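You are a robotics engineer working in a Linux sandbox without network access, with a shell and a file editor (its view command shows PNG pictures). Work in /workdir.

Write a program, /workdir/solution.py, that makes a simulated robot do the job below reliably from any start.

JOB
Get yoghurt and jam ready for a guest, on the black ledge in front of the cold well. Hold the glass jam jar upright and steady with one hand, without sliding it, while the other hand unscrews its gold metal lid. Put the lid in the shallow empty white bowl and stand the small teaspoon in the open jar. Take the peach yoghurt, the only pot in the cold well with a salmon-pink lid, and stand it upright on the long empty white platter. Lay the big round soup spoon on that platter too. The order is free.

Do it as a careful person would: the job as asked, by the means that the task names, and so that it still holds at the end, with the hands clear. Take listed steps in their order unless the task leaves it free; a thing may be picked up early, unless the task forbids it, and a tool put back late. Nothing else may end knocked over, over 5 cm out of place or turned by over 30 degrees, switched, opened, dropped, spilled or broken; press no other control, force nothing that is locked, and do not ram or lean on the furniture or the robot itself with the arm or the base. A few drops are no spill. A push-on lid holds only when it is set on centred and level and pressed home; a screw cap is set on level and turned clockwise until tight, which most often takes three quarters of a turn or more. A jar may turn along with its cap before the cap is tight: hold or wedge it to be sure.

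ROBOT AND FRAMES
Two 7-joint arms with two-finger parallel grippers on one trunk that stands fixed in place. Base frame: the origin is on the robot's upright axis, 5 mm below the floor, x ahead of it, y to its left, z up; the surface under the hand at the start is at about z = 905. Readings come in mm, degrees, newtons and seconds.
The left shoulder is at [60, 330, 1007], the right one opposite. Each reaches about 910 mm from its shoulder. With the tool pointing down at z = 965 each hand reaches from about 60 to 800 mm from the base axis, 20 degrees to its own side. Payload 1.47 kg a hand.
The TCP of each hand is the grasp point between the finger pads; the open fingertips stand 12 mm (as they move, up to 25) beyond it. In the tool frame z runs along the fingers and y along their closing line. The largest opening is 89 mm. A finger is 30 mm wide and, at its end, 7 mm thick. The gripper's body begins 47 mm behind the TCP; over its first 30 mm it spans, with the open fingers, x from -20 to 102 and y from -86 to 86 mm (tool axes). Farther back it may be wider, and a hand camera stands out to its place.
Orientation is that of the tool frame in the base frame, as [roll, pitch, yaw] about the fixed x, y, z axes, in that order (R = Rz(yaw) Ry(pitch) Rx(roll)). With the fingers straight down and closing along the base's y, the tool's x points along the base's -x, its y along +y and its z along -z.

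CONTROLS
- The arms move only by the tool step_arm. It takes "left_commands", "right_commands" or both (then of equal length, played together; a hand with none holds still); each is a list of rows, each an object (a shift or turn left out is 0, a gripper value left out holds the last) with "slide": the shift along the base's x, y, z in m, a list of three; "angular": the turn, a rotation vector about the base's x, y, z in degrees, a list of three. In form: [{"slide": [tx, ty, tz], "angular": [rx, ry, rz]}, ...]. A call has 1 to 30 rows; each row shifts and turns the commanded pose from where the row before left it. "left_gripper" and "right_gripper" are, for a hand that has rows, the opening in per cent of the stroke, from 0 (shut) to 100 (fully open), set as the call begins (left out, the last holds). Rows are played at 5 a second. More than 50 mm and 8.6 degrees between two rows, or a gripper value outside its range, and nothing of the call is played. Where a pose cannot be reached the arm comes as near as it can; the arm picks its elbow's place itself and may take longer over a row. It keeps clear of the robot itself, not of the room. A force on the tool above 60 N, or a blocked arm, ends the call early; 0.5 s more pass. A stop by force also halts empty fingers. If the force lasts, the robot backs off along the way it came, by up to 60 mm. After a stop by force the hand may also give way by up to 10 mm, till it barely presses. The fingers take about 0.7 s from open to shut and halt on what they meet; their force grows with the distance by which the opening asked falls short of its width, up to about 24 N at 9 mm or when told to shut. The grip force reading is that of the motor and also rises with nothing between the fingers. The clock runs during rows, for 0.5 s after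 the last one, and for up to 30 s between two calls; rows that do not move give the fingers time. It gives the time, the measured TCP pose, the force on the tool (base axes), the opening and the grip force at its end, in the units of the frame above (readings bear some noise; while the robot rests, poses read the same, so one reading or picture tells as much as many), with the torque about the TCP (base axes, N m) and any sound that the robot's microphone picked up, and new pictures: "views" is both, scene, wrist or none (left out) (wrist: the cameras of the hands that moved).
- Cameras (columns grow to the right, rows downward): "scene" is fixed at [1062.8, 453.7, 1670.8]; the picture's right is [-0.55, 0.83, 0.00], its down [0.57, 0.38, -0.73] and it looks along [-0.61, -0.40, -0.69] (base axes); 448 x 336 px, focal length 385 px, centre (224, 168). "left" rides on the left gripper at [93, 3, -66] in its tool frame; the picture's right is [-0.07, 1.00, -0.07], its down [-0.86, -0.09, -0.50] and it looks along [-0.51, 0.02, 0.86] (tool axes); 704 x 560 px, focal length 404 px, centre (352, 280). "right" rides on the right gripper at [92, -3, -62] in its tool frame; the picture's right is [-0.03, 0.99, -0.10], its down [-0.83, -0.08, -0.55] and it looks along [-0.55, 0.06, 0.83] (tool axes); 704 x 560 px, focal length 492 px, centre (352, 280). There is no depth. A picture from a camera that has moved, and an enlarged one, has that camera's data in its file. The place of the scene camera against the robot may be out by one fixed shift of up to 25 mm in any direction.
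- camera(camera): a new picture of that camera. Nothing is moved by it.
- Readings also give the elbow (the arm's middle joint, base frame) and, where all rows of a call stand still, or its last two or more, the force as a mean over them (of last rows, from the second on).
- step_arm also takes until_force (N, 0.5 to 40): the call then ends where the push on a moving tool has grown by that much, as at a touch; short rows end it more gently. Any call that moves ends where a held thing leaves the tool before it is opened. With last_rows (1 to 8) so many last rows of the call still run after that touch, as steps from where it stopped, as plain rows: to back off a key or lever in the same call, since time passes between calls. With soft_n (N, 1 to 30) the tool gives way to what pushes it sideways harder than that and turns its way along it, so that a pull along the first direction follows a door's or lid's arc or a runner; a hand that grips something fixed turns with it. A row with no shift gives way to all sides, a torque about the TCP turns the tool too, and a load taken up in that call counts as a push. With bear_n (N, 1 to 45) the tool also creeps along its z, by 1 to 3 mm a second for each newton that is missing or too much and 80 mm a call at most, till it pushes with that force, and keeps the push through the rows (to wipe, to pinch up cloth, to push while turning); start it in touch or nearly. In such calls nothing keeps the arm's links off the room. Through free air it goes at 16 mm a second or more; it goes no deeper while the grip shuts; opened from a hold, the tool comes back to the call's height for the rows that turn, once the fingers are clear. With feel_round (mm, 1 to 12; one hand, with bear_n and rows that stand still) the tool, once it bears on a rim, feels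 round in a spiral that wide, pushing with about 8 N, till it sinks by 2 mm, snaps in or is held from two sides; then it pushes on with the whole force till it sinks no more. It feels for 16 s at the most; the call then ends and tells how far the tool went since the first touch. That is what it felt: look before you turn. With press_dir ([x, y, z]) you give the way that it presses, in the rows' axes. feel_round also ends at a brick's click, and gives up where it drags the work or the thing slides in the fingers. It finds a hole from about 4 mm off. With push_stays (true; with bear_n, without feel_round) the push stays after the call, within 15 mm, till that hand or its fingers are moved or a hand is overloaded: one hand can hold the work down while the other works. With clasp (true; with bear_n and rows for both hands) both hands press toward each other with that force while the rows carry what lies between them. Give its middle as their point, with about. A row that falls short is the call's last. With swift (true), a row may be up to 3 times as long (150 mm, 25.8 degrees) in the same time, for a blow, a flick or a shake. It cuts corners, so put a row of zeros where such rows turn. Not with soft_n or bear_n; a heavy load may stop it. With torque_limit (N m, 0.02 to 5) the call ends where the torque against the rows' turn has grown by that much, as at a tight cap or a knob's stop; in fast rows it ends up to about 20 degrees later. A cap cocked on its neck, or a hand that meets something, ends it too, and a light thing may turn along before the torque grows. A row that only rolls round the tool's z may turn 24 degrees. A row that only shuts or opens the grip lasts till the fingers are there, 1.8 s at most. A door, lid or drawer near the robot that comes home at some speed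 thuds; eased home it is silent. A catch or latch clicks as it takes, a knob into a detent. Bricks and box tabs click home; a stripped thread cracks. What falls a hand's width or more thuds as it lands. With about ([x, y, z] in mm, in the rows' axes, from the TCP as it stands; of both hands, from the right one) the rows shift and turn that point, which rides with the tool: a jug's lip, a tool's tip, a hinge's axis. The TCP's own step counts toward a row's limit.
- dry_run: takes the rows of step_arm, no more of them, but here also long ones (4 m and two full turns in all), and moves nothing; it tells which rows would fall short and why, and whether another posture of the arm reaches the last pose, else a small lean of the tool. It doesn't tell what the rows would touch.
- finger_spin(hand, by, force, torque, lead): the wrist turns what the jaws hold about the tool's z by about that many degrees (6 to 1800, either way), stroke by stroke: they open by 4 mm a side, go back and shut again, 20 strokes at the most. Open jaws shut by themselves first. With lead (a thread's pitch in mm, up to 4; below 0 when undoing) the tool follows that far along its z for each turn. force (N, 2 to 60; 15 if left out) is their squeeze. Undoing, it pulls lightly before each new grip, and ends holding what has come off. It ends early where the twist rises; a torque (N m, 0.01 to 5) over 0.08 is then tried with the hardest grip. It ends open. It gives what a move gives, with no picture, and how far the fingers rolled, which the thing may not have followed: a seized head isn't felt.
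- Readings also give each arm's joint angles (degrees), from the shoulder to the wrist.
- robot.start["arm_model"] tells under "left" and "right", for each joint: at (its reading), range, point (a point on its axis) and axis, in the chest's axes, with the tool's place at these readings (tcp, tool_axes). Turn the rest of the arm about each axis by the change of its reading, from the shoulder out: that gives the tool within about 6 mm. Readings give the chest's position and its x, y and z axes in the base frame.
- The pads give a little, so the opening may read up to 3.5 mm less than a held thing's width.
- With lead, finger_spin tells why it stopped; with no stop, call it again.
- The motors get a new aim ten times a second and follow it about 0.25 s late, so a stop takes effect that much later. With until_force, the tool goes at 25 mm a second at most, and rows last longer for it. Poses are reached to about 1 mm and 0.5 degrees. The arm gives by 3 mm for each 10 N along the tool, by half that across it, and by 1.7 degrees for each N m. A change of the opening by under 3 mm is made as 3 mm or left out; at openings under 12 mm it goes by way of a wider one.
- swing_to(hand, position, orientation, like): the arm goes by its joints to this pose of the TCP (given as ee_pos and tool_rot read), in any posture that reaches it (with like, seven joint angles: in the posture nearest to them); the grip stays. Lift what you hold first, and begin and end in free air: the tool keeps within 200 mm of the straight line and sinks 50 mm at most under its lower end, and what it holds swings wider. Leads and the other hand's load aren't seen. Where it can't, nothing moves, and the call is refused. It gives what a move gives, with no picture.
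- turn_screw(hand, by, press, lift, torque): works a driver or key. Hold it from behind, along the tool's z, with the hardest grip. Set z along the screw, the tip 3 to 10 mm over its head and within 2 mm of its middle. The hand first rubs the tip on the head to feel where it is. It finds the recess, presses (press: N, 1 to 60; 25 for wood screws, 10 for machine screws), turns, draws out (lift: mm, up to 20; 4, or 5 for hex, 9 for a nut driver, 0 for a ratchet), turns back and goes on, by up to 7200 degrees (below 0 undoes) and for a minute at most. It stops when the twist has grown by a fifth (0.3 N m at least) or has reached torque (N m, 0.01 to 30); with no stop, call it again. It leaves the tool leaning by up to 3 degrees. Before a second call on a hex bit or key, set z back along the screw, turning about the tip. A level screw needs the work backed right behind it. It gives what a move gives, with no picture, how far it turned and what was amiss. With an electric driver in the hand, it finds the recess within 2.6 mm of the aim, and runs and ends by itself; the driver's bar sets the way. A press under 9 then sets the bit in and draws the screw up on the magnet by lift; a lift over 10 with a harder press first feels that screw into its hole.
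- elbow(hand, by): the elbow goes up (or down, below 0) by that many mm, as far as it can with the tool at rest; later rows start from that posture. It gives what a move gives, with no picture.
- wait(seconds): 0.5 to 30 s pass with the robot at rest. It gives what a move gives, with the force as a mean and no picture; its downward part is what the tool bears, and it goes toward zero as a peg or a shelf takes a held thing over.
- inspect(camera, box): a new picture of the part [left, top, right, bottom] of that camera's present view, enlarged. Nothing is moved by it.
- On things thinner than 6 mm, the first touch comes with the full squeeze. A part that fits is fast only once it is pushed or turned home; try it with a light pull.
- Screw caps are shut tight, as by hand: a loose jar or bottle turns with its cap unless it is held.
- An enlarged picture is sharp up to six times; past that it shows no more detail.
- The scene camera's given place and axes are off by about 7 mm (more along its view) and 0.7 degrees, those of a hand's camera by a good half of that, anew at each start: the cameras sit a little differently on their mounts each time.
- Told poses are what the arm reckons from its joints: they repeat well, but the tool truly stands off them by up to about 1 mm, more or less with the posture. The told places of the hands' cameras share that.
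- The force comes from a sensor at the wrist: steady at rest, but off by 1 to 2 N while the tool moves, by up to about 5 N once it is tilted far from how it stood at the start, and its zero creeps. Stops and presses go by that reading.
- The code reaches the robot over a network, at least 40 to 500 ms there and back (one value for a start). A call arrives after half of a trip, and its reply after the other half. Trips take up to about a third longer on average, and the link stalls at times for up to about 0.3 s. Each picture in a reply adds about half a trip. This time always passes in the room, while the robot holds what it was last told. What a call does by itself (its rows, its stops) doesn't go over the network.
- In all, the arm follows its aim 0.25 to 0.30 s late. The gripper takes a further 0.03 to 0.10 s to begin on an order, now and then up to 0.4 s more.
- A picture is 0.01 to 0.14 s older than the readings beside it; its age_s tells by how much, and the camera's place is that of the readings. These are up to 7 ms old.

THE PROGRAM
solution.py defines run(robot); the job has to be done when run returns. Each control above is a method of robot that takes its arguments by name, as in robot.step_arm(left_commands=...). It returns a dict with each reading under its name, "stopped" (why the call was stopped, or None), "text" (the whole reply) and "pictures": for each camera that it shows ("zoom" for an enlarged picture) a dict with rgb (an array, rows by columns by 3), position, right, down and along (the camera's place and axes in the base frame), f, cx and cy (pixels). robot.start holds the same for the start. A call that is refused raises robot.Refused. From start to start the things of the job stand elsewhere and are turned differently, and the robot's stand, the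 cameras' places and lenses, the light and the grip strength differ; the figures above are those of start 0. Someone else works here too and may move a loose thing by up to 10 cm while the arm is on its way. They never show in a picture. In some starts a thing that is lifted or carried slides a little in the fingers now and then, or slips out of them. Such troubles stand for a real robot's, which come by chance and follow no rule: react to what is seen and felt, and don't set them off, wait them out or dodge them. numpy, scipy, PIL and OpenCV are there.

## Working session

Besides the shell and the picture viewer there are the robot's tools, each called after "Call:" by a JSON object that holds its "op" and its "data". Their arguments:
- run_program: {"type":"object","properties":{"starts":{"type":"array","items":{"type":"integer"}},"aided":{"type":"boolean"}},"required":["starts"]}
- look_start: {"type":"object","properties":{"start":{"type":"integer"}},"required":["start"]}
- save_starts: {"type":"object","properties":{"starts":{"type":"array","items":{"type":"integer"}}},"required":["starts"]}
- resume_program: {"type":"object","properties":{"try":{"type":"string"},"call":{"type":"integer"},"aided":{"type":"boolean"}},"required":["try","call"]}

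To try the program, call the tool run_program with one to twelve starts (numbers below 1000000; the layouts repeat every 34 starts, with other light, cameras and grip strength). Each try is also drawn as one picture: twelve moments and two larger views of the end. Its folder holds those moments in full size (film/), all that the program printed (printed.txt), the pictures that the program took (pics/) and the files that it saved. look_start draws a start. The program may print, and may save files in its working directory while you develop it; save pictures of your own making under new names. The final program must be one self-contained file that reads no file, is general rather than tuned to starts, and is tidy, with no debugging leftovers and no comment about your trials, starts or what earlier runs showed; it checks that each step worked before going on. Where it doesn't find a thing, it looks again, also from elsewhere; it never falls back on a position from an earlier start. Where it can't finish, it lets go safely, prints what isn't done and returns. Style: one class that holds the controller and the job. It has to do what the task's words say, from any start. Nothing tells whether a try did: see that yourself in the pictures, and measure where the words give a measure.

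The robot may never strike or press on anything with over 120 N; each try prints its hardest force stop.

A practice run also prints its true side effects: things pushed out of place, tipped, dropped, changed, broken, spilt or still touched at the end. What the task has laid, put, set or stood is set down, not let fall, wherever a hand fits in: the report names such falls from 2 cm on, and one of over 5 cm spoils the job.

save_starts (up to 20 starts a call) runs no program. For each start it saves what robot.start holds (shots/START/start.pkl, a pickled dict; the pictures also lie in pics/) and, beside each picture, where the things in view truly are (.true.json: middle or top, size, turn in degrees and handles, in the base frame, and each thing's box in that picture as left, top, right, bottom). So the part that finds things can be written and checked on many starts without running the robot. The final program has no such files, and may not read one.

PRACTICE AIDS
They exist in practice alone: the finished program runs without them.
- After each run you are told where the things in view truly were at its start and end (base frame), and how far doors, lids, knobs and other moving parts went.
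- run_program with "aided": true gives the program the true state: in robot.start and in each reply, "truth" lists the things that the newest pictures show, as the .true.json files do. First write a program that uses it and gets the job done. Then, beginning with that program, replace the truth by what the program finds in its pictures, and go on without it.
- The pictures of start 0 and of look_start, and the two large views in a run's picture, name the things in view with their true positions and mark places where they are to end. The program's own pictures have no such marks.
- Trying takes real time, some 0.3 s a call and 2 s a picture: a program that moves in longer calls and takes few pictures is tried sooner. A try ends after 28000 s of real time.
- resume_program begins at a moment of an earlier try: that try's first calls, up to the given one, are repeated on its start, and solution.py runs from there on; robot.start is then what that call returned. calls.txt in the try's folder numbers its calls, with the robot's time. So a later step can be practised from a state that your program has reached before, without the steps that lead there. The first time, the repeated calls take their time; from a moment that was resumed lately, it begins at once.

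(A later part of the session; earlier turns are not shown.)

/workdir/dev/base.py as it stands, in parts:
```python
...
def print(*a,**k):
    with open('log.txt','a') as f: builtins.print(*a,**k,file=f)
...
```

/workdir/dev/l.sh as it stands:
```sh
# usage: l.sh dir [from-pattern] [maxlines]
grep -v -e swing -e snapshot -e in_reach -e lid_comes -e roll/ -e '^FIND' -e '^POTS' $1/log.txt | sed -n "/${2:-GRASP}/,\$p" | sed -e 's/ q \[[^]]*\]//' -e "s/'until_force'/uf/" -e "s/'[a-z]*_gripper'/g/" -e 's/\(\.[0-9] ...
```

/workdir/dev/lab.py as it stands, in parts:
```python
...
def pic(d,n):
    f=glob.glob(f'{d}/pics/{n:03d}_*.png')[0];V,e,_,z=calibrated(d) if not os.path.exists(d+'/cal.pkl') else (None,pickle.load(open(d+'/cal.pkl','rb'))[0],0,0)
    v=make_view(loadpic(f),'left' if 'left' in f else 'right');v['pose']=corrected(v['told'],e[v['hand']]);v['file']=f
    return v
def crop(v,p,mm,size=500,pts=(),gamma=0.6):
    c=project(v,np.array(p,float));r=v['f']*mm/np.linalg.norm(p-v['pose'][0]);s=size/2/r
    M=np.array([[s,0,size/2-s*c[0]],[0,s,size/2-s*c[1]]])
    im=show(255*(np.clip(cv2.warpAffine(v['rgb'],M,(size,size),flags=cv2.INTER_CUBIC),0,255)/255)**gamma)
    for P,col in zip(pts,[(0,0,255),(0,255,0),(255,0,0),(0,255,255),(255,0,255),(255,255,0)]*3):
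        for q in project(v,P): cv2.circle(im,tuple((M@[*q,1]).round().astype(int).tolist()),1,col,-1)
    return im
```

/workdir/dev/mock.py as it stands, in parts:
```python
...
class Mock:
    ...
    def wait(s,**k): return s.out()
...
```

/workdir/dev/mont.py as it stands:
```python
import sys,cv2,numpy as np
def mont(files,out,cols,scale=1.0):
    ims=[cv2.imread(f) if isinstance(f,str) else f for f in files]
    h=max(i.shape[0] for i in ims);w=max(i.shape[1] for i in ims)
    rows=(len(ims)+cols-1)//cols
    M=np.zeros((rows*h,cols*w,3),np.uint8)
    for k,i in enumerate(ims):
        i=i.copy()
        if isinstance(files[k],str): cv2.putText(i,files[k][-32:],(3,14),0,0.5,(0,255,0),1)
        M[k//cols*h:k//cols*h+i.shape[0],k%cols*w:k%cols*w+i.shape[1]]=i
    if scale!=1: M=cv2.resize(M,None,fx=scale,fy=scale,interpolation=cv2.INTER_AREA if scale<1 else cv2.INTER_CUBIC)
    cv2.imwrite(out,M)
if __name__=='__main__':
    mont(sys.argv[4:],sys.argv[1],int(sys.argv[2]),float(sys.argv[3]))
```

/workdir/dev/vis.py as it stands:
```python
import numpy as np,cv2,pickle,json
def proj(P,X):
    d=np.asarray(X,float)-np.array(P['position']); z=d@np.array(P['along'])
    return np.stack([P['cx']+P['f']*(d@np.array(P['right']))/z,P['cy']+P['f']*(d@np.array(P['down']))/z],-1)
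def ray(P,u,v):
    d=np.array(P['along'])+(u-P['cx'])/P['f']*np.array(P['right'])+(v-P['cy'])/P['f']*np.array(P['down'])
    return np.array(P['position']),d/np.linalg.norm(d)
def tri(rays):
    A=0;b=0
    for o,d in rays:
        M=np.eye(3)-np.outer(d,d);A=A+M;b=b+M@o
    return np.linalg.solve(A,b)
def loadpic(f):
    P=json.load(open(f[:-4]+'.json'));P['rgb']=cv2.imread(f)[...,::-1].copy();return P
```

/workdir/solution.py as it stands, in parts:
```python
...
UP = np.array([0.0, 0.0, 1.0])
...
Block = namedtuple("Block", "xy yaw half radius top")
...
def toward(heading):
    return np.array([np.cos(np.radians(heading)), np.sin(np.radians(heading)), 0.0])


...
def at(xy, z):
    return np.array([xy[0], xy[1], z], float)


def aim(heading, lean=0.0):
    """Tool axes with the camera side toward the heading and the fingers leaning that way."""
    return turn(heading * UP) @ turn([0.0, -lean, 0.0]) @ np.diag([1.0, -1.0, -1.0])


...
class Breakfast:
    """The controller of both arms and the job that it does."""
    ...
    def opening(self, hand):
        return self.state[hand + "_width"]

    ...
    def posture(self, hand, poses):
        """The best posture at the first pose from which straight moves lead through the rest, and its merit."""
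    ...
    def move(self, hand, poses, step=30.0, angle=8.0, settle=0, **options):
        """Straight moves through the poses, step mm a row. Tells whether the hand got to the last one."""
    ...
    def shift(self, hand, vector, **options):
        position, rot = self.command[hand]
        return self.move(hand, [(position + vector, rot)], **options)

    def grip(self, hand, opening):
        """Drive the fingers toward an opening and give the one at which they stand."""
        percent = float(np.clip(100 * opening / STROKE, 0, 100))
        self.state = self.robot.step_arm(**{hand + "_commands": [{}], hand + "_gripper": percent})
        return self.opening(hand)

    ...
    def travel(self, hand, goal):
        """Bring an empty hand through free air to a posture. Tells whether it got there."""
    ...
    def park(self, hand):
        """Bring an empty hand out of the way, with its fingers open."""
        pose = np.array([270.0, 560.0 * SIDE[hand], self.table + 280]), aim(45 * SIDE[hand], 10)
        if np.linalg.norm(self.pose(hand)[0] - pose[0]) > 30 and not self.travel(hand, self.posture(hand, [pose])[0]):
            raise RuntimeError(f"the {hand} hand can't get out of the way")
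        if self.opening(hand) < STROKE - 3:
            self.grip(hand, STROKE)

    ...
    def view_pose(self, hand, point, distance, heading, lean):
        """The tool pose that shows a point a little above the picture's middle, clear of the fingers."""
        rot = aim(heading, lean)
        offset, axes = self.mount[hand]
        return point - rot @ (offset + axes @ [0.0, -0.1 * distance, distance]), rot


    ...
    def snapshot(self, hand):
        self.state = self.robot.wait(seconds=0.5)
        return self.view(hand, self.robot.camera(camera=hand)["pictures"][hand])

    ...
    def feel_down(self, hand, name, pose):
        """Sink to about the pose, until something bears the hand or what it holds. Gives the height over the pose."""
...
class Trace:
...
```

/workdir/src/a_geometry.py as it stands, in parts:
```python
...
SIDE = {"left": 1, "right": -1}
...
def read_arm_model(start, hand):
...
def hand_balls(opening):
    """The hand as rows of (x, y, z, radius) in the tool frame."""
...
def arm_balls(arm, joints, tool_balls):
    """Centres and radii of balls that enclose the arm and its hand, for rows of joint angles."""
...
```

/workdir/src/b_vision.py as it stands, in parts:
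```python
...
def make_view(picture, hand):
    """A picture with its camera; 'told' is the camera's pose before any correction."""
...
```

```bash
cd /workdir && W=150 sh dev/l.sh runs/009_start6 "^314 " 400 | grep -e close_on -e TRUE -e FELT -e CONF; grep -n -e "take_flat/snapshot camera" -e "look/snapshot camera" runs/009_start6/log.txt | tail -22 | cut -d' ' -f1,2,5 | tr '\n' ' '; ls runs/009_start6/pics/*.png | tail -32 | sed 's#.*/##' | tr '\n' ' '; echo; W=170 sh dev/l.sh runs/009_start11 GRASP 22 | grep -v -e NOTE -e grip
```

```text
CONFIRM teaspoon [-0.4  0.3 -0. ] 1.2 0.84 seen 0.34
317 take_flat/close_on/grip r 1 {g: 0.0} t 600.8 [313.0,-69.4,924.9] [-180,0,-130] F [-0.1,0.3,0.8] w 0.0 22.5   
      TRUE tea [344,-29,903] 46.0 13 [889.0,918.0] [[330.0,-43.0,902.0]]
CONFIRM teaspoon [ 0.4 -0.1 -0. ] 0.7 0.66 seen 1.0
FELT teaspoon 2.0
CONFIRM teaspoon [-0.4  0.3 -0. ] 1.0 0.87 seen 0.34
343 take_flat/close_on/grip r 1 {g: 0.0} t 643.5 [308.0,-66.5,924.3] [-180,0,-133] F [-0.2,0.6,0.8] w 0.0 22.8   
299:203 serve_teaspoon/take_flat/snapshot 'right'} 307:209 serve_teaspoon/look/snapshot 'left'} 344:233 serve_teaspoon/take_flat/snapshot 'right'} 353:240 serve_teaspoon/look/snapshot 'left'} 371:250 look_around/look/snapshot 'right'} 374:253 look_around/look/snapshot 'right'} 377:256 look_around/look/snapshot 'right'} 396:267 serve_teaspoon/take_flat/snapshot 'right'} 405:274 look_around/look/snapshot 'right'} 408:277 look_around/look/snapshot 'right'} 411:280 look_around/look/snapshot 'right'} 429:291 serve_teaspoon/take_flat/snapshot 'right'} 438:298 look_around/look/snapshot 'right'} 441:301 look_around/look/snapshot 'right'} 444:304 look_around/look/snapshot 'right'} 462:316 serve_teaspoon/take_flat/snapshot 'right'} 472:323 look_around/look/snapshot 'right'}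 475:326 look_around/look/snapshot 'right'} 478:329 look_around/look/snapshot 'right'} 497:342 serve_teaspoon/take_flat/snapshot 'right'} 505:348 look_around/look/snapshot 'right'} 509:352 look_around/look/snapshot 'right'} 204_right.png 211_right.png 218_left.png 223_left.png 229_right.png 238_right.png 245_left.png 262_right.png 271_right.png 278_left.png 289_right.png 292_right.png 295_right.png 300_right.png 307_right.png 314_right.png 318_right.png 321_right.png 325_right.png 332_right.png 340_right.png 343_right.png 346_right.png 350_right.png 359_right.png 366_right.png 369_right.png 373_right.png 378_right.png 386_right.png 393_right.png 397_right.png 
GRASP soup spoon left [297.5 188.6 926.3] -102 0
CONFIRM soup spoon [ 0.6 -0.  -0. ] 0.1 0.73 seen 1.0
43 take_flat/feel_down/move l 1  t 75.2 [297.8,188.8,1026.3] [-180,0,-102] F [0.0,-0.2,-0.1] w 28.1 0.0   
44 take_flat/feel_down/move l 16 {uf: 3} t 79.0 [298.0,189.2,947.9] [-180,0,-102] F [0.0,-0.3,-0.1] w 28.1 0.1   
      TRUE soup [357,253,910] -105.0 4 [900.0,921.0] [[363.0,277.0,910.0]]
45 take_flat/feel_down/move l 7 {uf: 3} t 81.0 [297.8,189.1,931.4] [-180,0,-102] F [-0.2,0.1,0.8] w 28.1 0.1   
      TRUE soup [346,256,920] -98.0 39 [890.0,950.0] [[349.0,281.0,922.0]]
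46 take_flat/feel_down/move l 15 {uf: 3} t 82.8 [298.4,188.8,929.1] [-180,0,-102] F [-0.5,0.1,1.2] w 28.1 0.1  stopped in row 6 (left hand): the force on the tool changed
      TRUE soup [339,256,926] -93.0 49 [889.0,964.0] [[340.0,281.0,930.0]]
FELT soup spoon 2.8
47 take_flat/shift/move l 1  t 84.3 [298.5,188.8,929.2] [-180,0,-102] F [-0.3,0.1,1.1] w 28.1 0.1   
CONFIRM soup spoon [ 1.5 -2.2 -0. ] 0.8 0.06 seen 0.95
TROUBLE the soup spoon isn't where it was
50 serve/back_out/move l 10  t 88.3 [297.0,188.9,1025.5] [180,0,-102] F [0.0,-0.2,-0.1] w 28.1 0.0   
      TRUE soup [346,259,910] -92.0 0 [901.0,920.0] [[347.0,284.0,910.0]]
GRASP soup spoon left [346.  251.  926.6] -92 0
CONFIRM soup spoon [-0.1 -0.6 -0. ] -0.1 0.82 seen 1.0
```

```bash
cd /workdir && cat > /tmp/t.py <<'E'
exec(open('/workdir/dev/lab.py').read())
d='runs/009_start6';P=np.array([346,-30,905.])
ims=[crop(pic(d,n),P,90,440) for n in (289,292,295,300)]
ims2=[crop(pic(d,n),np.array(p,float),r,440) for n,p,r in ((262,[481,-20,905],90),(271,[430,-20,902],40),(359,[313,-69,902],40),(278,[389,-121,960],130))]
cv2.imwrite('/tmp/m.png',np.vstack([np.hstack(ims),np.hstack(ims2)]))
E
python3 /tmp/t.py
```

```text
(no output)
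```

View /tmp/m.png

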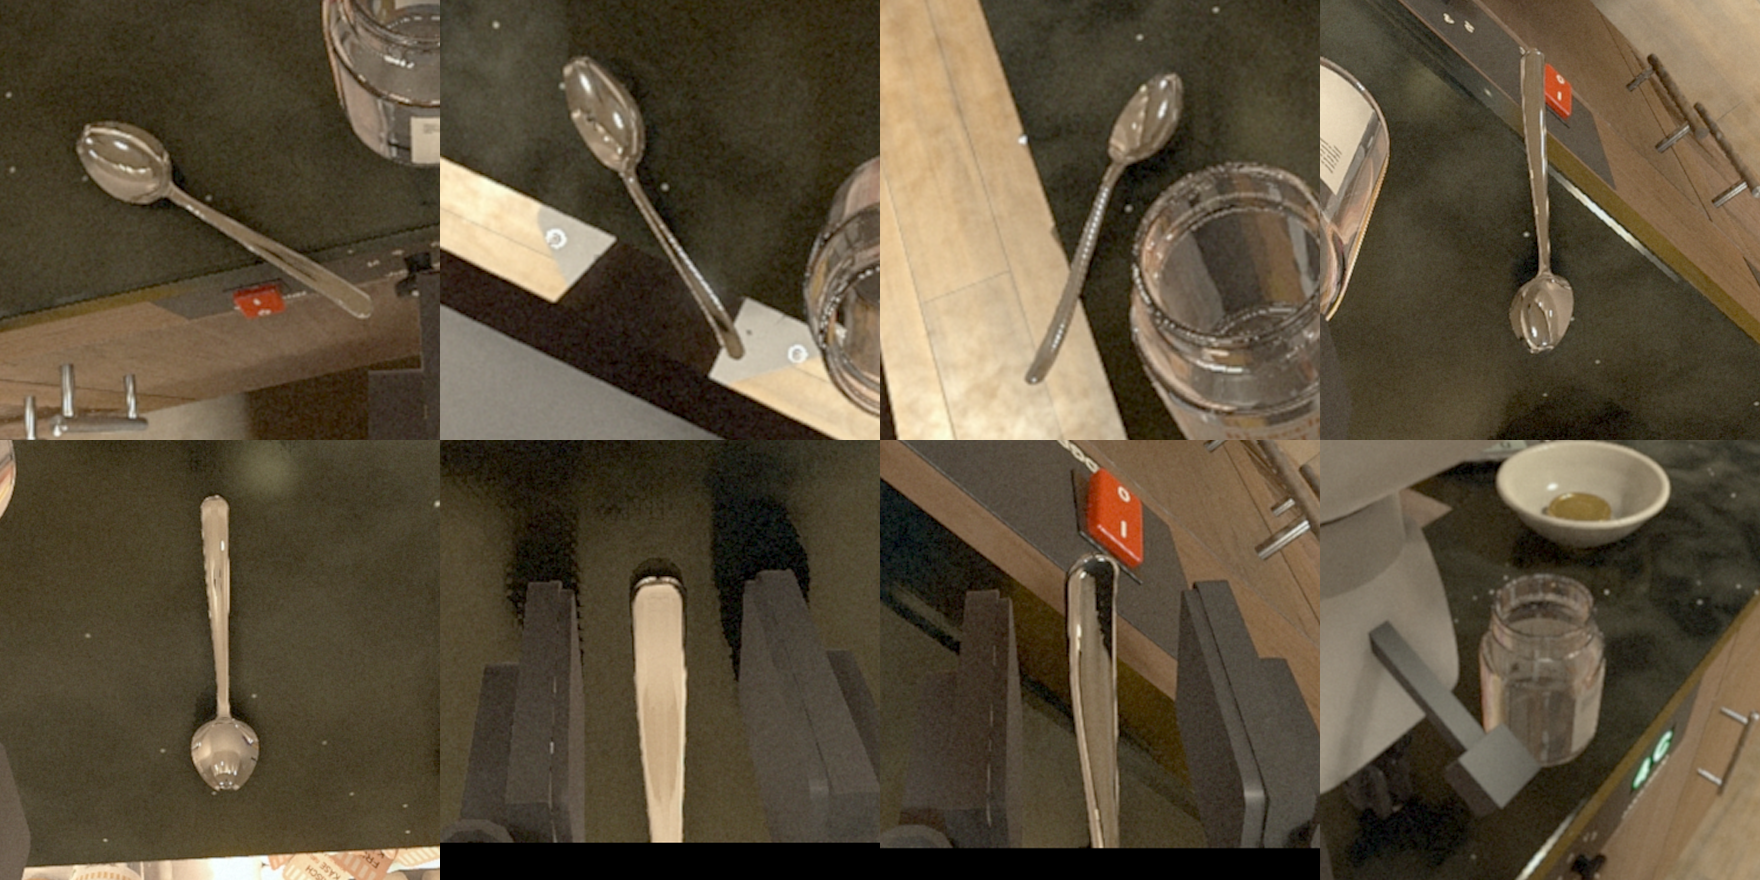

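```bash
cd /workdir && for s in 0 11; do W=140 sh dev/l.sh runs/009_start$s JARPLAN 400 | grep -B1 -e "TRUE jar" -e "CONFIRM lid" | grep -v -e '^--' -e NOTE| head -24; done; grep -h -A3 "take_flat/close_on" runs/009_start{0,11}/log.txt | grep -e close_on -e TRUE | cut -c1-170
cat > /tmp/exp.py <<'E'

def run(robot):
    t=Trace(robot);b=Breakfast(t);T=t.T['tea'];b.table=T['foot_top_z'][0]
    hand='right';b.park('left')
    b.room={"counter": Block(np.array([900.0, 0.0]), 0.0, (680.0, 2000.0), 0.0, b.table+60)}
    def tr():
        x=[x for x in b.state['truth'] if x['name']=='teaspoon'][0];p=b.pose(hand)[0]
        return x,(round(b.opening(hand),1),x['tilt'],round(x['foot_top_z'][1]-x['foot_top_z'][0]),round(x['centre'][2]-p[2]),round(x['handles'][0][2]-p[2]))
    first=True
    for s,op in [(s,op) for s in (-54,-43,-33,-20,5) for op in (28,20)]:
        pose=at(np.array(T['centre'])+s*toward(T['yaw']),b.table+25),aim(T['yaw']+180)
        hover=pose[0]+100*UP,pose[1]
        if first:
            b.travel(hand,b.posture(hand,[hover,pose])[0]);b.snapshot(hand);first=False
        b.grip(hand,op);b.move(hand,[(pose[0]+22*UP,pose[1])])
        h=b.feel_down(hand,'teaspoon',pose);b.grip(hand,0);o=[tr()[1]]
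        b.shift(hand,25*UP,step=7);o.append(tr()[1])
        p,r=b.command[hand]
        b.move(hand,[(p+30*UP,r),(p,r)]*4,step=30,settle=2);o.append(tr()[1])
        b.state=t.wait(seconds=10);o.append(tr()[1])
        print(s,op,round(h,1),o)
        b.feel_down(hand,'teaspoon',pose);b.grip(hand,28);b.shift(hand,30*UP);T=tr()[0]
    P=at(np.array(T['centre']),b.table+6)
    for k in (-90,90):
        pose=b.view_pose(hand,P,200,T['yaw']+k,75)
        b.room={"counter": Block(np.array([900.0, 0.0]), 0.0, (680.0, 2000.0), 0.0, b.table+20)}
        b.shift(hand,100*UP)
        if b.travel(hand,b.posture(hand,[pose])[0]): b.snapshot(hand)
E
cat /tmp/exp.py >> solution.py
```

```text
99 open_jar/shift/move l 14 {uf: 4} t 183.5 [475.0,23.4,968.7] [179,-80,16] F [1.2,-0.6,-0.4] w 88.8 0.0   
CONFIRM lid [ 1.4  0.5 -0. ] -0.0 0.54 seen 1.0
104 open_jar/reach_in/move l 18 {uf: 4} t 194.1 [548.0,42.7,956.2] [179,-80,16] F [1.0,-0.5,-0.4] w 88.8 0.0   
CONFIRM lid [ 2.1  0.  -0. ] -0.0 0.93 seen 0.33
115 open_jar/unscrew/move r 6  t 215.3 [552.8,43.7,1018.7] [180,0,55] F [-1.3,-2.0,-6.1] w 60.9 23.0   
      TRUE jar [552,43,958] 160.0 0 [907.0,1010.0] 
119 unscrew/close_on/grip r 1 {g: 0.0} t 223.0 [553.9,43.8,1016.8] [180,0,-25] F [0.5,-2.4,2.0] w 60.9 23.8   
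      TRUE jar [552,45,957] 156.0 0 [905.0,1008.0] 
122 open_jar/unscrew/move r 6  t 229.6 [553.2,44.2,1018.2] [180,0,55] F [-0.5,-1.3,-4.2] w 60.9 23.3   
      TRUE jar [552,43,957] 156.0 0 [906.0,1009.0] 
126 unscrew/close_on/grip r 1 {g: 0.0} t 236.8 [553.6,44.1,1017.2] [180,0,-25] F [0.3,-2.3,1.9] w 61.1 23.4   
      TRUE jar [552,45,957] 156.0 0 [905.0,1008.0] 
131 open_jar/unscrew/grip r 1 {g: 82.02} t 245.8 [553.8,44.9,1017.4] [-180,0,55] F [0.3,0.1,-0.3] w 73.3 0.0   
      TRUE jar [551,43,957] 156.0 0 [905.0,1008.0] 
133 unscrew/close_on/grip r 1 {g: 0.0} t 250.9 [553.4,43.7,1018.4] [180,0,-25] F [0.7,-2.6,1.8] w 61.1 23.0   
      TRUE jar [552,45,957] 156.0 0 [905.0,1008.0] 
135 open_jar/unscrew/move r 10  t 255.5 [553.0,44.1,1018.8] [-180,0,55] F [0.2,-1.2,0.6] w 61.1 23.9   
      TRUE jar [552,43,957] 156.0 0 [905.0,1008.0] 
104 open_jar/shift/move l 14 {uf: 4} t 174.1 [206.5,-129.4,966.7] [180,-80,-30] F [-1.2,-7.2,-0.3] w 88.8 0.0   
CONFIRM lid [-0.6  1.  -0. ] -0.0 0.97 seen 1.0
109 open_jar/reach_in/move l 16 {uf: 4} t 186.6 [269.9,-164.9,952.7] [180,-80,-30] F [-1.1,-7.2,-0.3] w 88.8 0.1   
CONFIRM lid [-0.5  0.2 -0. ] 0.0 0.86 seen 0.33
112 open_jar/close_on/grip l 1 {g: 0.0} t 189.6 [269.8,-164.9,952.9] [179,-80,-29] F [-1.1,-7.3,-0.3] w 69.6 28.2   
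      TRUE jar [276,-168,953] 163.0 0 [901.0,1004.0] 
118 open_jar/unscrew/move r 10  t 201.6 [274.7,-168.9,1016.3] [-180,0,10] F [2.9,1.9,2.8] w 61.2 28.3   
      TRUE jar [274,-169,953] 163.0 0 [901.0,1004.0] 
121 open_jar/unscrew/grip r 1 {g: 82.02} t 206.3 [275.4,-168.7,1016.5] [-180,0,10] F [-0.2,-0.2,0.2] w 73.2 0.1   
      TRUE jar [276,-168,953] 163.0 0 [901.0,1004.0] 
125 open_jar/unscrew/move r 10  t 215.3 [274.7,-169.2,1016.9] [180,0,10] F [2.3,2.8,2.6] w 61.2 28.1   
      TRUE jar [274,-169,953] 163.0 0 [901.0,1004.0] 
128 open_jar/unscrew/grip r 1 {g: 82.02} t 220.1 [275.6,-168.9,1016.8] [180,0,10] F [-0.3,-0.1,0.2] w 73.2 0.1   
      TRUE jar [276,-168,953] 163.0 0 [901.0,1004.0] 
130 unscrew/close_on/grip r 1 {g: 0.0} t 224.8 [274.6,-169.5,1016.7] [-180,0,-70] F [1.8,1.6,1.9] w 60.8 27.8   
      TRUE jar [274,-169,953] 163.0 0 [901.0,1004.0] 
135 open_jar/shift/move r 7  t 234.7 [274.4,-169.6,1049.3] [180,0,10] F [-0.3,0.0,0.3] w 60.8 27.7   
      TRUE jar [276,-168,953] 163.0 0 [901.0,1004.0] 
223 set_down/feel_down/move r 15 {uf: 3} t 387.7 [271.4,-166.1,1024.5] [-178,-78,-32] F [-0.5,0.6,0.1] w 8.8 27.1  stopped in row 9 (right h
      TRUE jar [274,-166,953] 163.0 0 [901.0,1004.0] 
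72 take_flat/close_on/grip l 1 {'left_gripper': 0.0} t 130.9 [441.8, 116.6, 930.1] [180, 0, 0] F [0.0, 0.1, 0.2] w 6.7 23.5 q [31, -4, -2, 127, 0, 56, 29]   
234 take_flat/close_on/grip r 1 {'right_gripper': 0.0} t 438.8 [462.7, -157.8, 930.0] [-180, 0, 113] F [0.6, 0.5, 0.1] w 9.2 23.8 q [25, -4, -2, 127, 0, 56, -89]   
76 take_flat/close_on/grip l 1 {'left_gripper': 0.0} t 125.3 [346.6, 250.4, 926.3] [-180, 0, -92] F [0.2, 0.0, 0.3] w 6.8 27.3 q [17, -32, -1, 153, -1, 59, -76]   
      TRUE soup [347, 259, 910] -92.0 3 [900.0, 921.0] [[348.0, 284.0, 910.0]]
210 take_flat/close_on/grip r 1 {'right_gripper': 0.0} t 356.4 [450.9, -322.3, 927.8] [-180, 0, -83] F [-0.2, 0.0, 2.6] w 8.8 27.5 q [0, -12, 1, 137, 0, 56, 84]   
      TRUE tea [445, -269, 911] 96.0 3 [900.0, 922.0] [[447.0, -288.0, 910.0]]
```

Call:
{"op": "run_program", "data": {"starts": [0], "aided": true}}

```text
start 0: the program ran to its end; ended at 341 s after 157 calls; force stops 0; side effects: none; picture: runs/010_start0/film.png
truly, at the start (base frame, mm): apricot jam jar middle [551.0, 44.0, 956.0], turned 161.0 degrees; lid middle [551.0, 44.0, 1004.0], turned 161.0 degrees; spare bowl top [476.0, -377.0, 911.0], turned 2.0 degrees; teaspoon middle [482.0, -205.0, 912.0], turned -68.0 degrees; jam top [551.0, 44.0, 909.0], turned 161.0 degrees; peach yoghurt pot middle [748.0, -274.0, 808.0], turned -23.0 degrees; spare platter middle [499.0, 369.0, 915.0], turned -19.0 degrees; soup spoon middle [417.0, 173.0, 914.0], turned -179.0 degrees; fridge switch middle [324.0, -56.0, 798.0], turned to 10.0 degrees (shut -10.0, open 10.0); spare bowl middle [476.0, -377.0, 930.0], turned 2.0 degrees; fridge thermostat middle [310.0, -140.0, 795.0], turned to -25.0 degrees (shut -75.0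, open 75.0); foil lid middle [657.0, -25.0, 832.0], its own corners [[628.0, -27.0, 834.0], [664.0, -54.0, 841.0], [686.0, -23.0, 831.0], [651.0, 2.0, 824.0]], 100% lying open
truly, at the end (base frame, mm): apricot jam jar middle [551.0, 44.0, 956.0], turned 161.0 degrees; lid middle [551.0, 44.0, 1004.0], turned 161.0 degrees; spare bowl top [476.0, -377.0, 911.0], turned 2.0 degrees; teaspoon middle [483.0, -201.0, 912.0], turned -67.0 degrees; peach yoghurt pot middle [748.0, -274.0, 808.0], turned -23.0 degrees; spare platter middle [499.0, 369.0, 915.0], turned -19.0 degrees; soup spoon middle [417.0, 173.0, 914.0], turned -179.0 degrees; spare bowl middle [476.0, -377.0, 930.0], turned 2.0 degrees; canopy light switch middle [375.0, 537.0, 798.0], turned to 10.0 degrees (shut -10.0, open 10.0); fridge thermostat middle [310.0, -140.0, 795.0], turned to -25.0 degrees (shut -75.0, open 75.0); cooling switch middle [369.0, 462.0, 798.0], turned to 10.0 degrees (shut -10.0, open 10.0); foil lid middle [657.0, -25.0, 832.0], its own corners [[628.0, -27.0, 834.0], [664.0, -54.0, 841.0], [686.0, -23.0, 831.0], [651.0, 2.0, 824.0]], 100% lying open; foil lid middle [747.0, -276.0, 841.0], its own corners [[714.0, -287.0, 841.0], [762.0, -307.0, 841.0], [782.0, -260.0, 841.0], [734.0, -240.0, 841.0]], 100% lying open; foil lid middle [759.0, -198.0, 841.0], its own corners [[787.0, -178.0, 841.0], [736.0, -171.0, 841.0], [730.0, -223.0, 841.0], [781.0, -229.0, 841.0]], 100% lying open; fridge switch middle [324.0, -56.0, 798.0], turned to 10.0 degrees (shut -10.0, open 10.0); cream cheese portion middle [693.0, -30.0, 833.0], turned 52.0 degrees
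truly, parts that move: fridge switch turns from -10 (shut) to 10 (open) degrees: 10 at the start, 10 to 10 on the way, 10 at the end; fridge thermostat turns from -75 (shut) to 75 (open) degrees: -25 at the start, -25 to -25 on the way, -25 at the end; cold well thermostat turns from -75 (shut) to 75 (open) degrees: -25 at the start, -25 to -25 on the way, -25 at the end; cooling switch turns from -10 (shut) to 10 (open) degrees: 10 at the start, 10 to 10 on the way, 10 at the end; canopy light switch turns from -10 (shut) to 10 (open) degrees: 10 at the start, 10 to 10 on the way, 10 at the end
-54 28 0.1 [(9.2, 0, 14, -18, -18), (9.2, 0, 14, -18, -19), (9.2, 0, 15, -18, -19), (9.2, 0, 15, -18, -19)]
-54 20 0.2 [(8.8, 17, 23, -18, -18), (8.8, 17, 24, -18, -18), (8.8, 18, 23, -18, -18), (8.8, 18, 25, -17, -18)]
-43 28 0.2 [(8.8, 15, 22, -18, -18), (8.8, 15, 22, -18, -18), (8.8, 16, 22, -18, -18), (8.8, 16, 22, -18, -18)]
-43 20 0.2 [(9.2, 17, 23, -18, -18), (9.2, 17, 23, -18, -18), (8.8, 20, 24, -18, -18), (8.8, 20, 24, -18, -18)]
-33 28 0.1 [(8.8, 0, 14, -18, -18), (8.8, 0, 14, -18, -18), (8.8, 0, 14, -18, -19), (8.8, 0, 15, -18, -19)]
-33 20 0.4 [(8.8, 0, 14, -18, -18), (8.8, 0, 14, -18, -18), (8.8, 0, 14, -18, -18), (8.8, 1, 14, -18, -18)]
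-20 28 0.1 [(8.0, 0, 14, -18, -18), (8.0, 0, 14, -18, -18), (8.0, 0, 14, -18, -18), (8.0, 0, 14, -18, -18)]
-20 20 0.0 [(8.0, 0, 14, -18, -18), (8.0, 0, 15, -18, -18), (8.0, 0, 15, -18, -18), (8.0, 0, 15, -18, -18)]
5 28 0.1 [(6.3, 2, 16, -18, -18), (6.3, 2, 15, -18, -19), (6.3, 2, 16, -18, -18), (6.3, 2, 16, -18, -18)]
5 20 0.1 [(6.3, 2, 15, -18, -18), (6.3, 2, 15, -18, -18), (6.3, 2, 15, -18, -18), (6.3, 2, 15, -18, -18)]
```

```bash
cd /workdir && cat > /tmp/t.py <<'E'
exec(open('/workdir/dev/lab.py').read())
d='runs/010_start0';P=np.array([483,-201,905.])
ims=[]
for f in sorted(glob.glob(d+'/pics/*right.png'))[-2:]:
    v=make_view(loadpic(f),'right')
    pts=[np.array([P+s*toward(-67)+h*UP for s in range(-70,71,10)]) for h in (0,5,10,15)]
    ims.append(crop(v,P+6*UP,85,1400,pts)[550:850])
cv2.imwrite('/tmp/m.png',np.vstack(ims))
E
python3 /tmp/t.py
```

```text
(no output)
```

View /tmp/m.png

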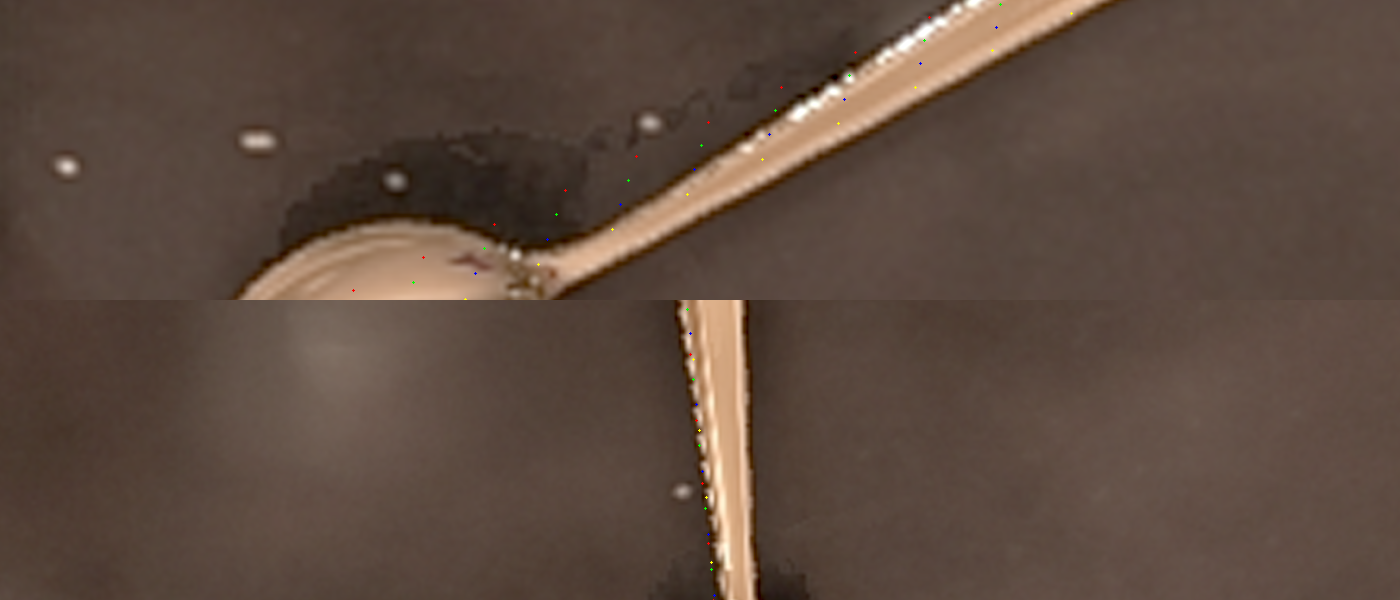

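```bash
cd /workdir && W=150 sh dev/l.sh runs/009_start0 "^107 " 22; cat > /tmp/t.py <<'E'
exec(open('/workdir/dev/lab.py').read())
st=pickle.load(open('/workdir/shots/7/start.pkl','rb'));A={h:read_arm_model(st,h) for h in SIDE}
c,r=arm_balls(A['right'],np.radians([87,41,-17,83,-73,78,121]),hand_balls(89));c2,r2=arm_balls(A['left'],np.radians([-46,-36,-1,115,0,90,-2]),hand_balls(89))
D=cdist(c[0],c2[0])-r[:,None]-r2
for k in np.argsort(D.ravel())[:4]:
    i,j=np.unravel_index(k,D.shape);print(D[i,j],i,j,c[0][i],c2[0][j],r[i],r2[j])
print(A['left']['point'][:2],c2[0][:5])
E
python3 /tmp/t.py; grep -h " l " runs/009_start7/log.txt | sed -n 40,44p | cut -c1-200;  grep -h "meet" runs/*/log.txt | cut -c1-400 | grep -o "row [0-9]*: [a-z ]*" | sort | uniq -c
```

```text
107 open_jar/close_on/grip l 1 {g: 0.0} t 197.9 [548.0,42.6,956.4] [179,-80,16] F [1.1,-0.5,-0.3] w 71.2 23.5   
108 open_jar/reach_in/move r 11 {uf: 4} t 201.6 [552.8,45.0,1014.9] [180,0,15] F [0.3,0.0,-0.2] w 88.8 0.0   
109 open_jar/unscrew/grip r 1 {g: 82.02} t 202.8 [553.0,44.9,1014.9] [180,0,15] F [0.1,0.0,-0.3] w 72.9 0.1   
110 open_jar/unscrew/move r 7  t 205.0 [553.2,44.7,1015.1] [180,0,-25] F [0.4,0.1,-0.3] w 72.9 0.0   
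111 unscrew/close_on/grip r 1 {g: 0.0} t 206.7 [553.4,44.0,1016.1] [180,0,-25] F [-0.6,-2.5,1.7] w 60.9 23.9   
112 open_jar/unscrew/move r 5  t 208.5 [553.6,43.9,1016.1] [180,0,-17] F [-0.3,-1.6,2.1] w 60.9 23.4   
      TRUE lid [552,45,1005] 168.0 0 [998.0,1012.0] 
113 open_jar/unscrew/move r 10  t 211.3 [553.0,44.4,1016.8] [180,0,55] F [-2.2,-2.5,2.6] w 60.9 23.2   
      TRUE lid [552,44,1005] -119.0 0 [998.0,1013.0] 
114 open_jar/unscrew/move r 6  t 213.3 [552.7,43.7,1016.9] [180,0,55] F [-0.9,-2.2,-2.2] w 60.9 23.6   
115 open_jar/unscrew/move r 6  t 215.3 [552.8,43.7,1018.7] [180,0,55] F [-1.3,-2.0,-6.1] w 60.9 23.0   
      TRUE jar [552,43,958] 160.0 0 [907.0,1010.0] 
      TRUE lid [552,44,1007] -119.0 0 [1000.0,1015.0] 
116 open_jar/unscrew/move r 4  t 216.8 [552.9,44.4,1016.6] [180,0,55] F [-1.3,-2.1,0.4] w 60.9 23.9   
      TRUE lid [552,44,1005] -119.0 0 [998.0,1012.0] 
117 open_jar/unscrew/grip r 1 {g: 82.02} t 218.0 [553.4,44.9,1015.5] [180,0,55] F [0.3,0.1,-0.2] w 72.9 0.0   
      TRUE lid [551,42,1005] -120.0 0 [998.0,1012.0] 
118 open_jar/unscrew/move r 12  t 221.2 [553.9,44.6,1015.7] [180,0,-25] F [-0.1,0.3,-0.3] w 72.9 0.1   
119 unscrew/close_on/grip r 1 {g: 0.0} t 223.0 [553.9,43.8,1016.8] [180,0,-25] F [0.5,-2.4,2.0] w 60.9 23.8   
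      TRUE jar [552,45,957] 156.0 0 [905.0,1008.0] 
      TRUE lid [552,45,1005] -119.0 0 [998.0,1012.0] 
120 open_jar/unscrew/move r 5  t 224.8 [553.8,44.0,1016.9] [180,0,-17] F [1.5,-2.6,2.0] w 60.9 23.5   
57.85630789367684 15 0 [ 210.9  274.4 1038.9] [  60.1  330.  1007. ] 46.0 60.0
83.68172434726353 15 2 [ 210.9  274.4 1038.9] [  24.2  292.8 1078.1] 46.0 62.0
86.72624122381231 9 6 [ 143.7   76.2 1168.3] [  23.9  186.  1275.6] 54.0 54.0
86.91899305323969 13 2 [ 200.5  209.8 1077.4] [  24.2  292.8 1078.1] 46.0 62.0
[[  60.1  330.  1007. ]
 [  60.1  330.  1007. ]] [[  60.1  330.  1007. ]
 [   6.2  382.1 1007. ]
 [  24.2  292.8 1078.1]
 [  -5.7  261.9 1137.4]
 [ -35.6  230.9 1196.6]]
118 travel/<genexpr>/swing l 0  t 237.2 [434.6, 346.8, 1202.9] [-180, -50, -57] F [-2.1, 0.5, -0.6] w 88.7 0.0 q [-24, -30, -6, 121, 47, 86, -88] off 0  
121 travel/<genexpr>/swing l 0  t 241.9 [517.2, 204.9, 1271.6] [-180, -10, -17] F [0.3, 0.3, -0.5] w 88.3 0.1 q [11, 4, 5, 64, 0, 103, -1] off 5  
124 travel/<genexpr>/swing l 0  t 246.7 [355.0, 130.9, 1202.8] [-180, -50, 23] F [0.8, 2.8, -1.5] w 88.7 0.1 q [58, -34, 5, 124, -47, 86, 87] off 0  
127 travel/<genexpr>/swing l 0  t 250.9 [382.1, 383.9, 1171.6] [-166, -21, 33] F [1.4, 0.9, -0.5] w 88.3 0.0 q [4, -35, 3, 120, -23, 88, 42] off 1  
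128 travel/<genexpr>/swing l 0  t 253.0 [269.8, 560.4, 1180.8] [-180, -10, 45] F [0.2, 0.5, -0.8] w 88.7 0.1 q [-47, -36, -1, 116, 0, 90, -2] off 0  
      4 row 9: the arm would meet the other arm
```

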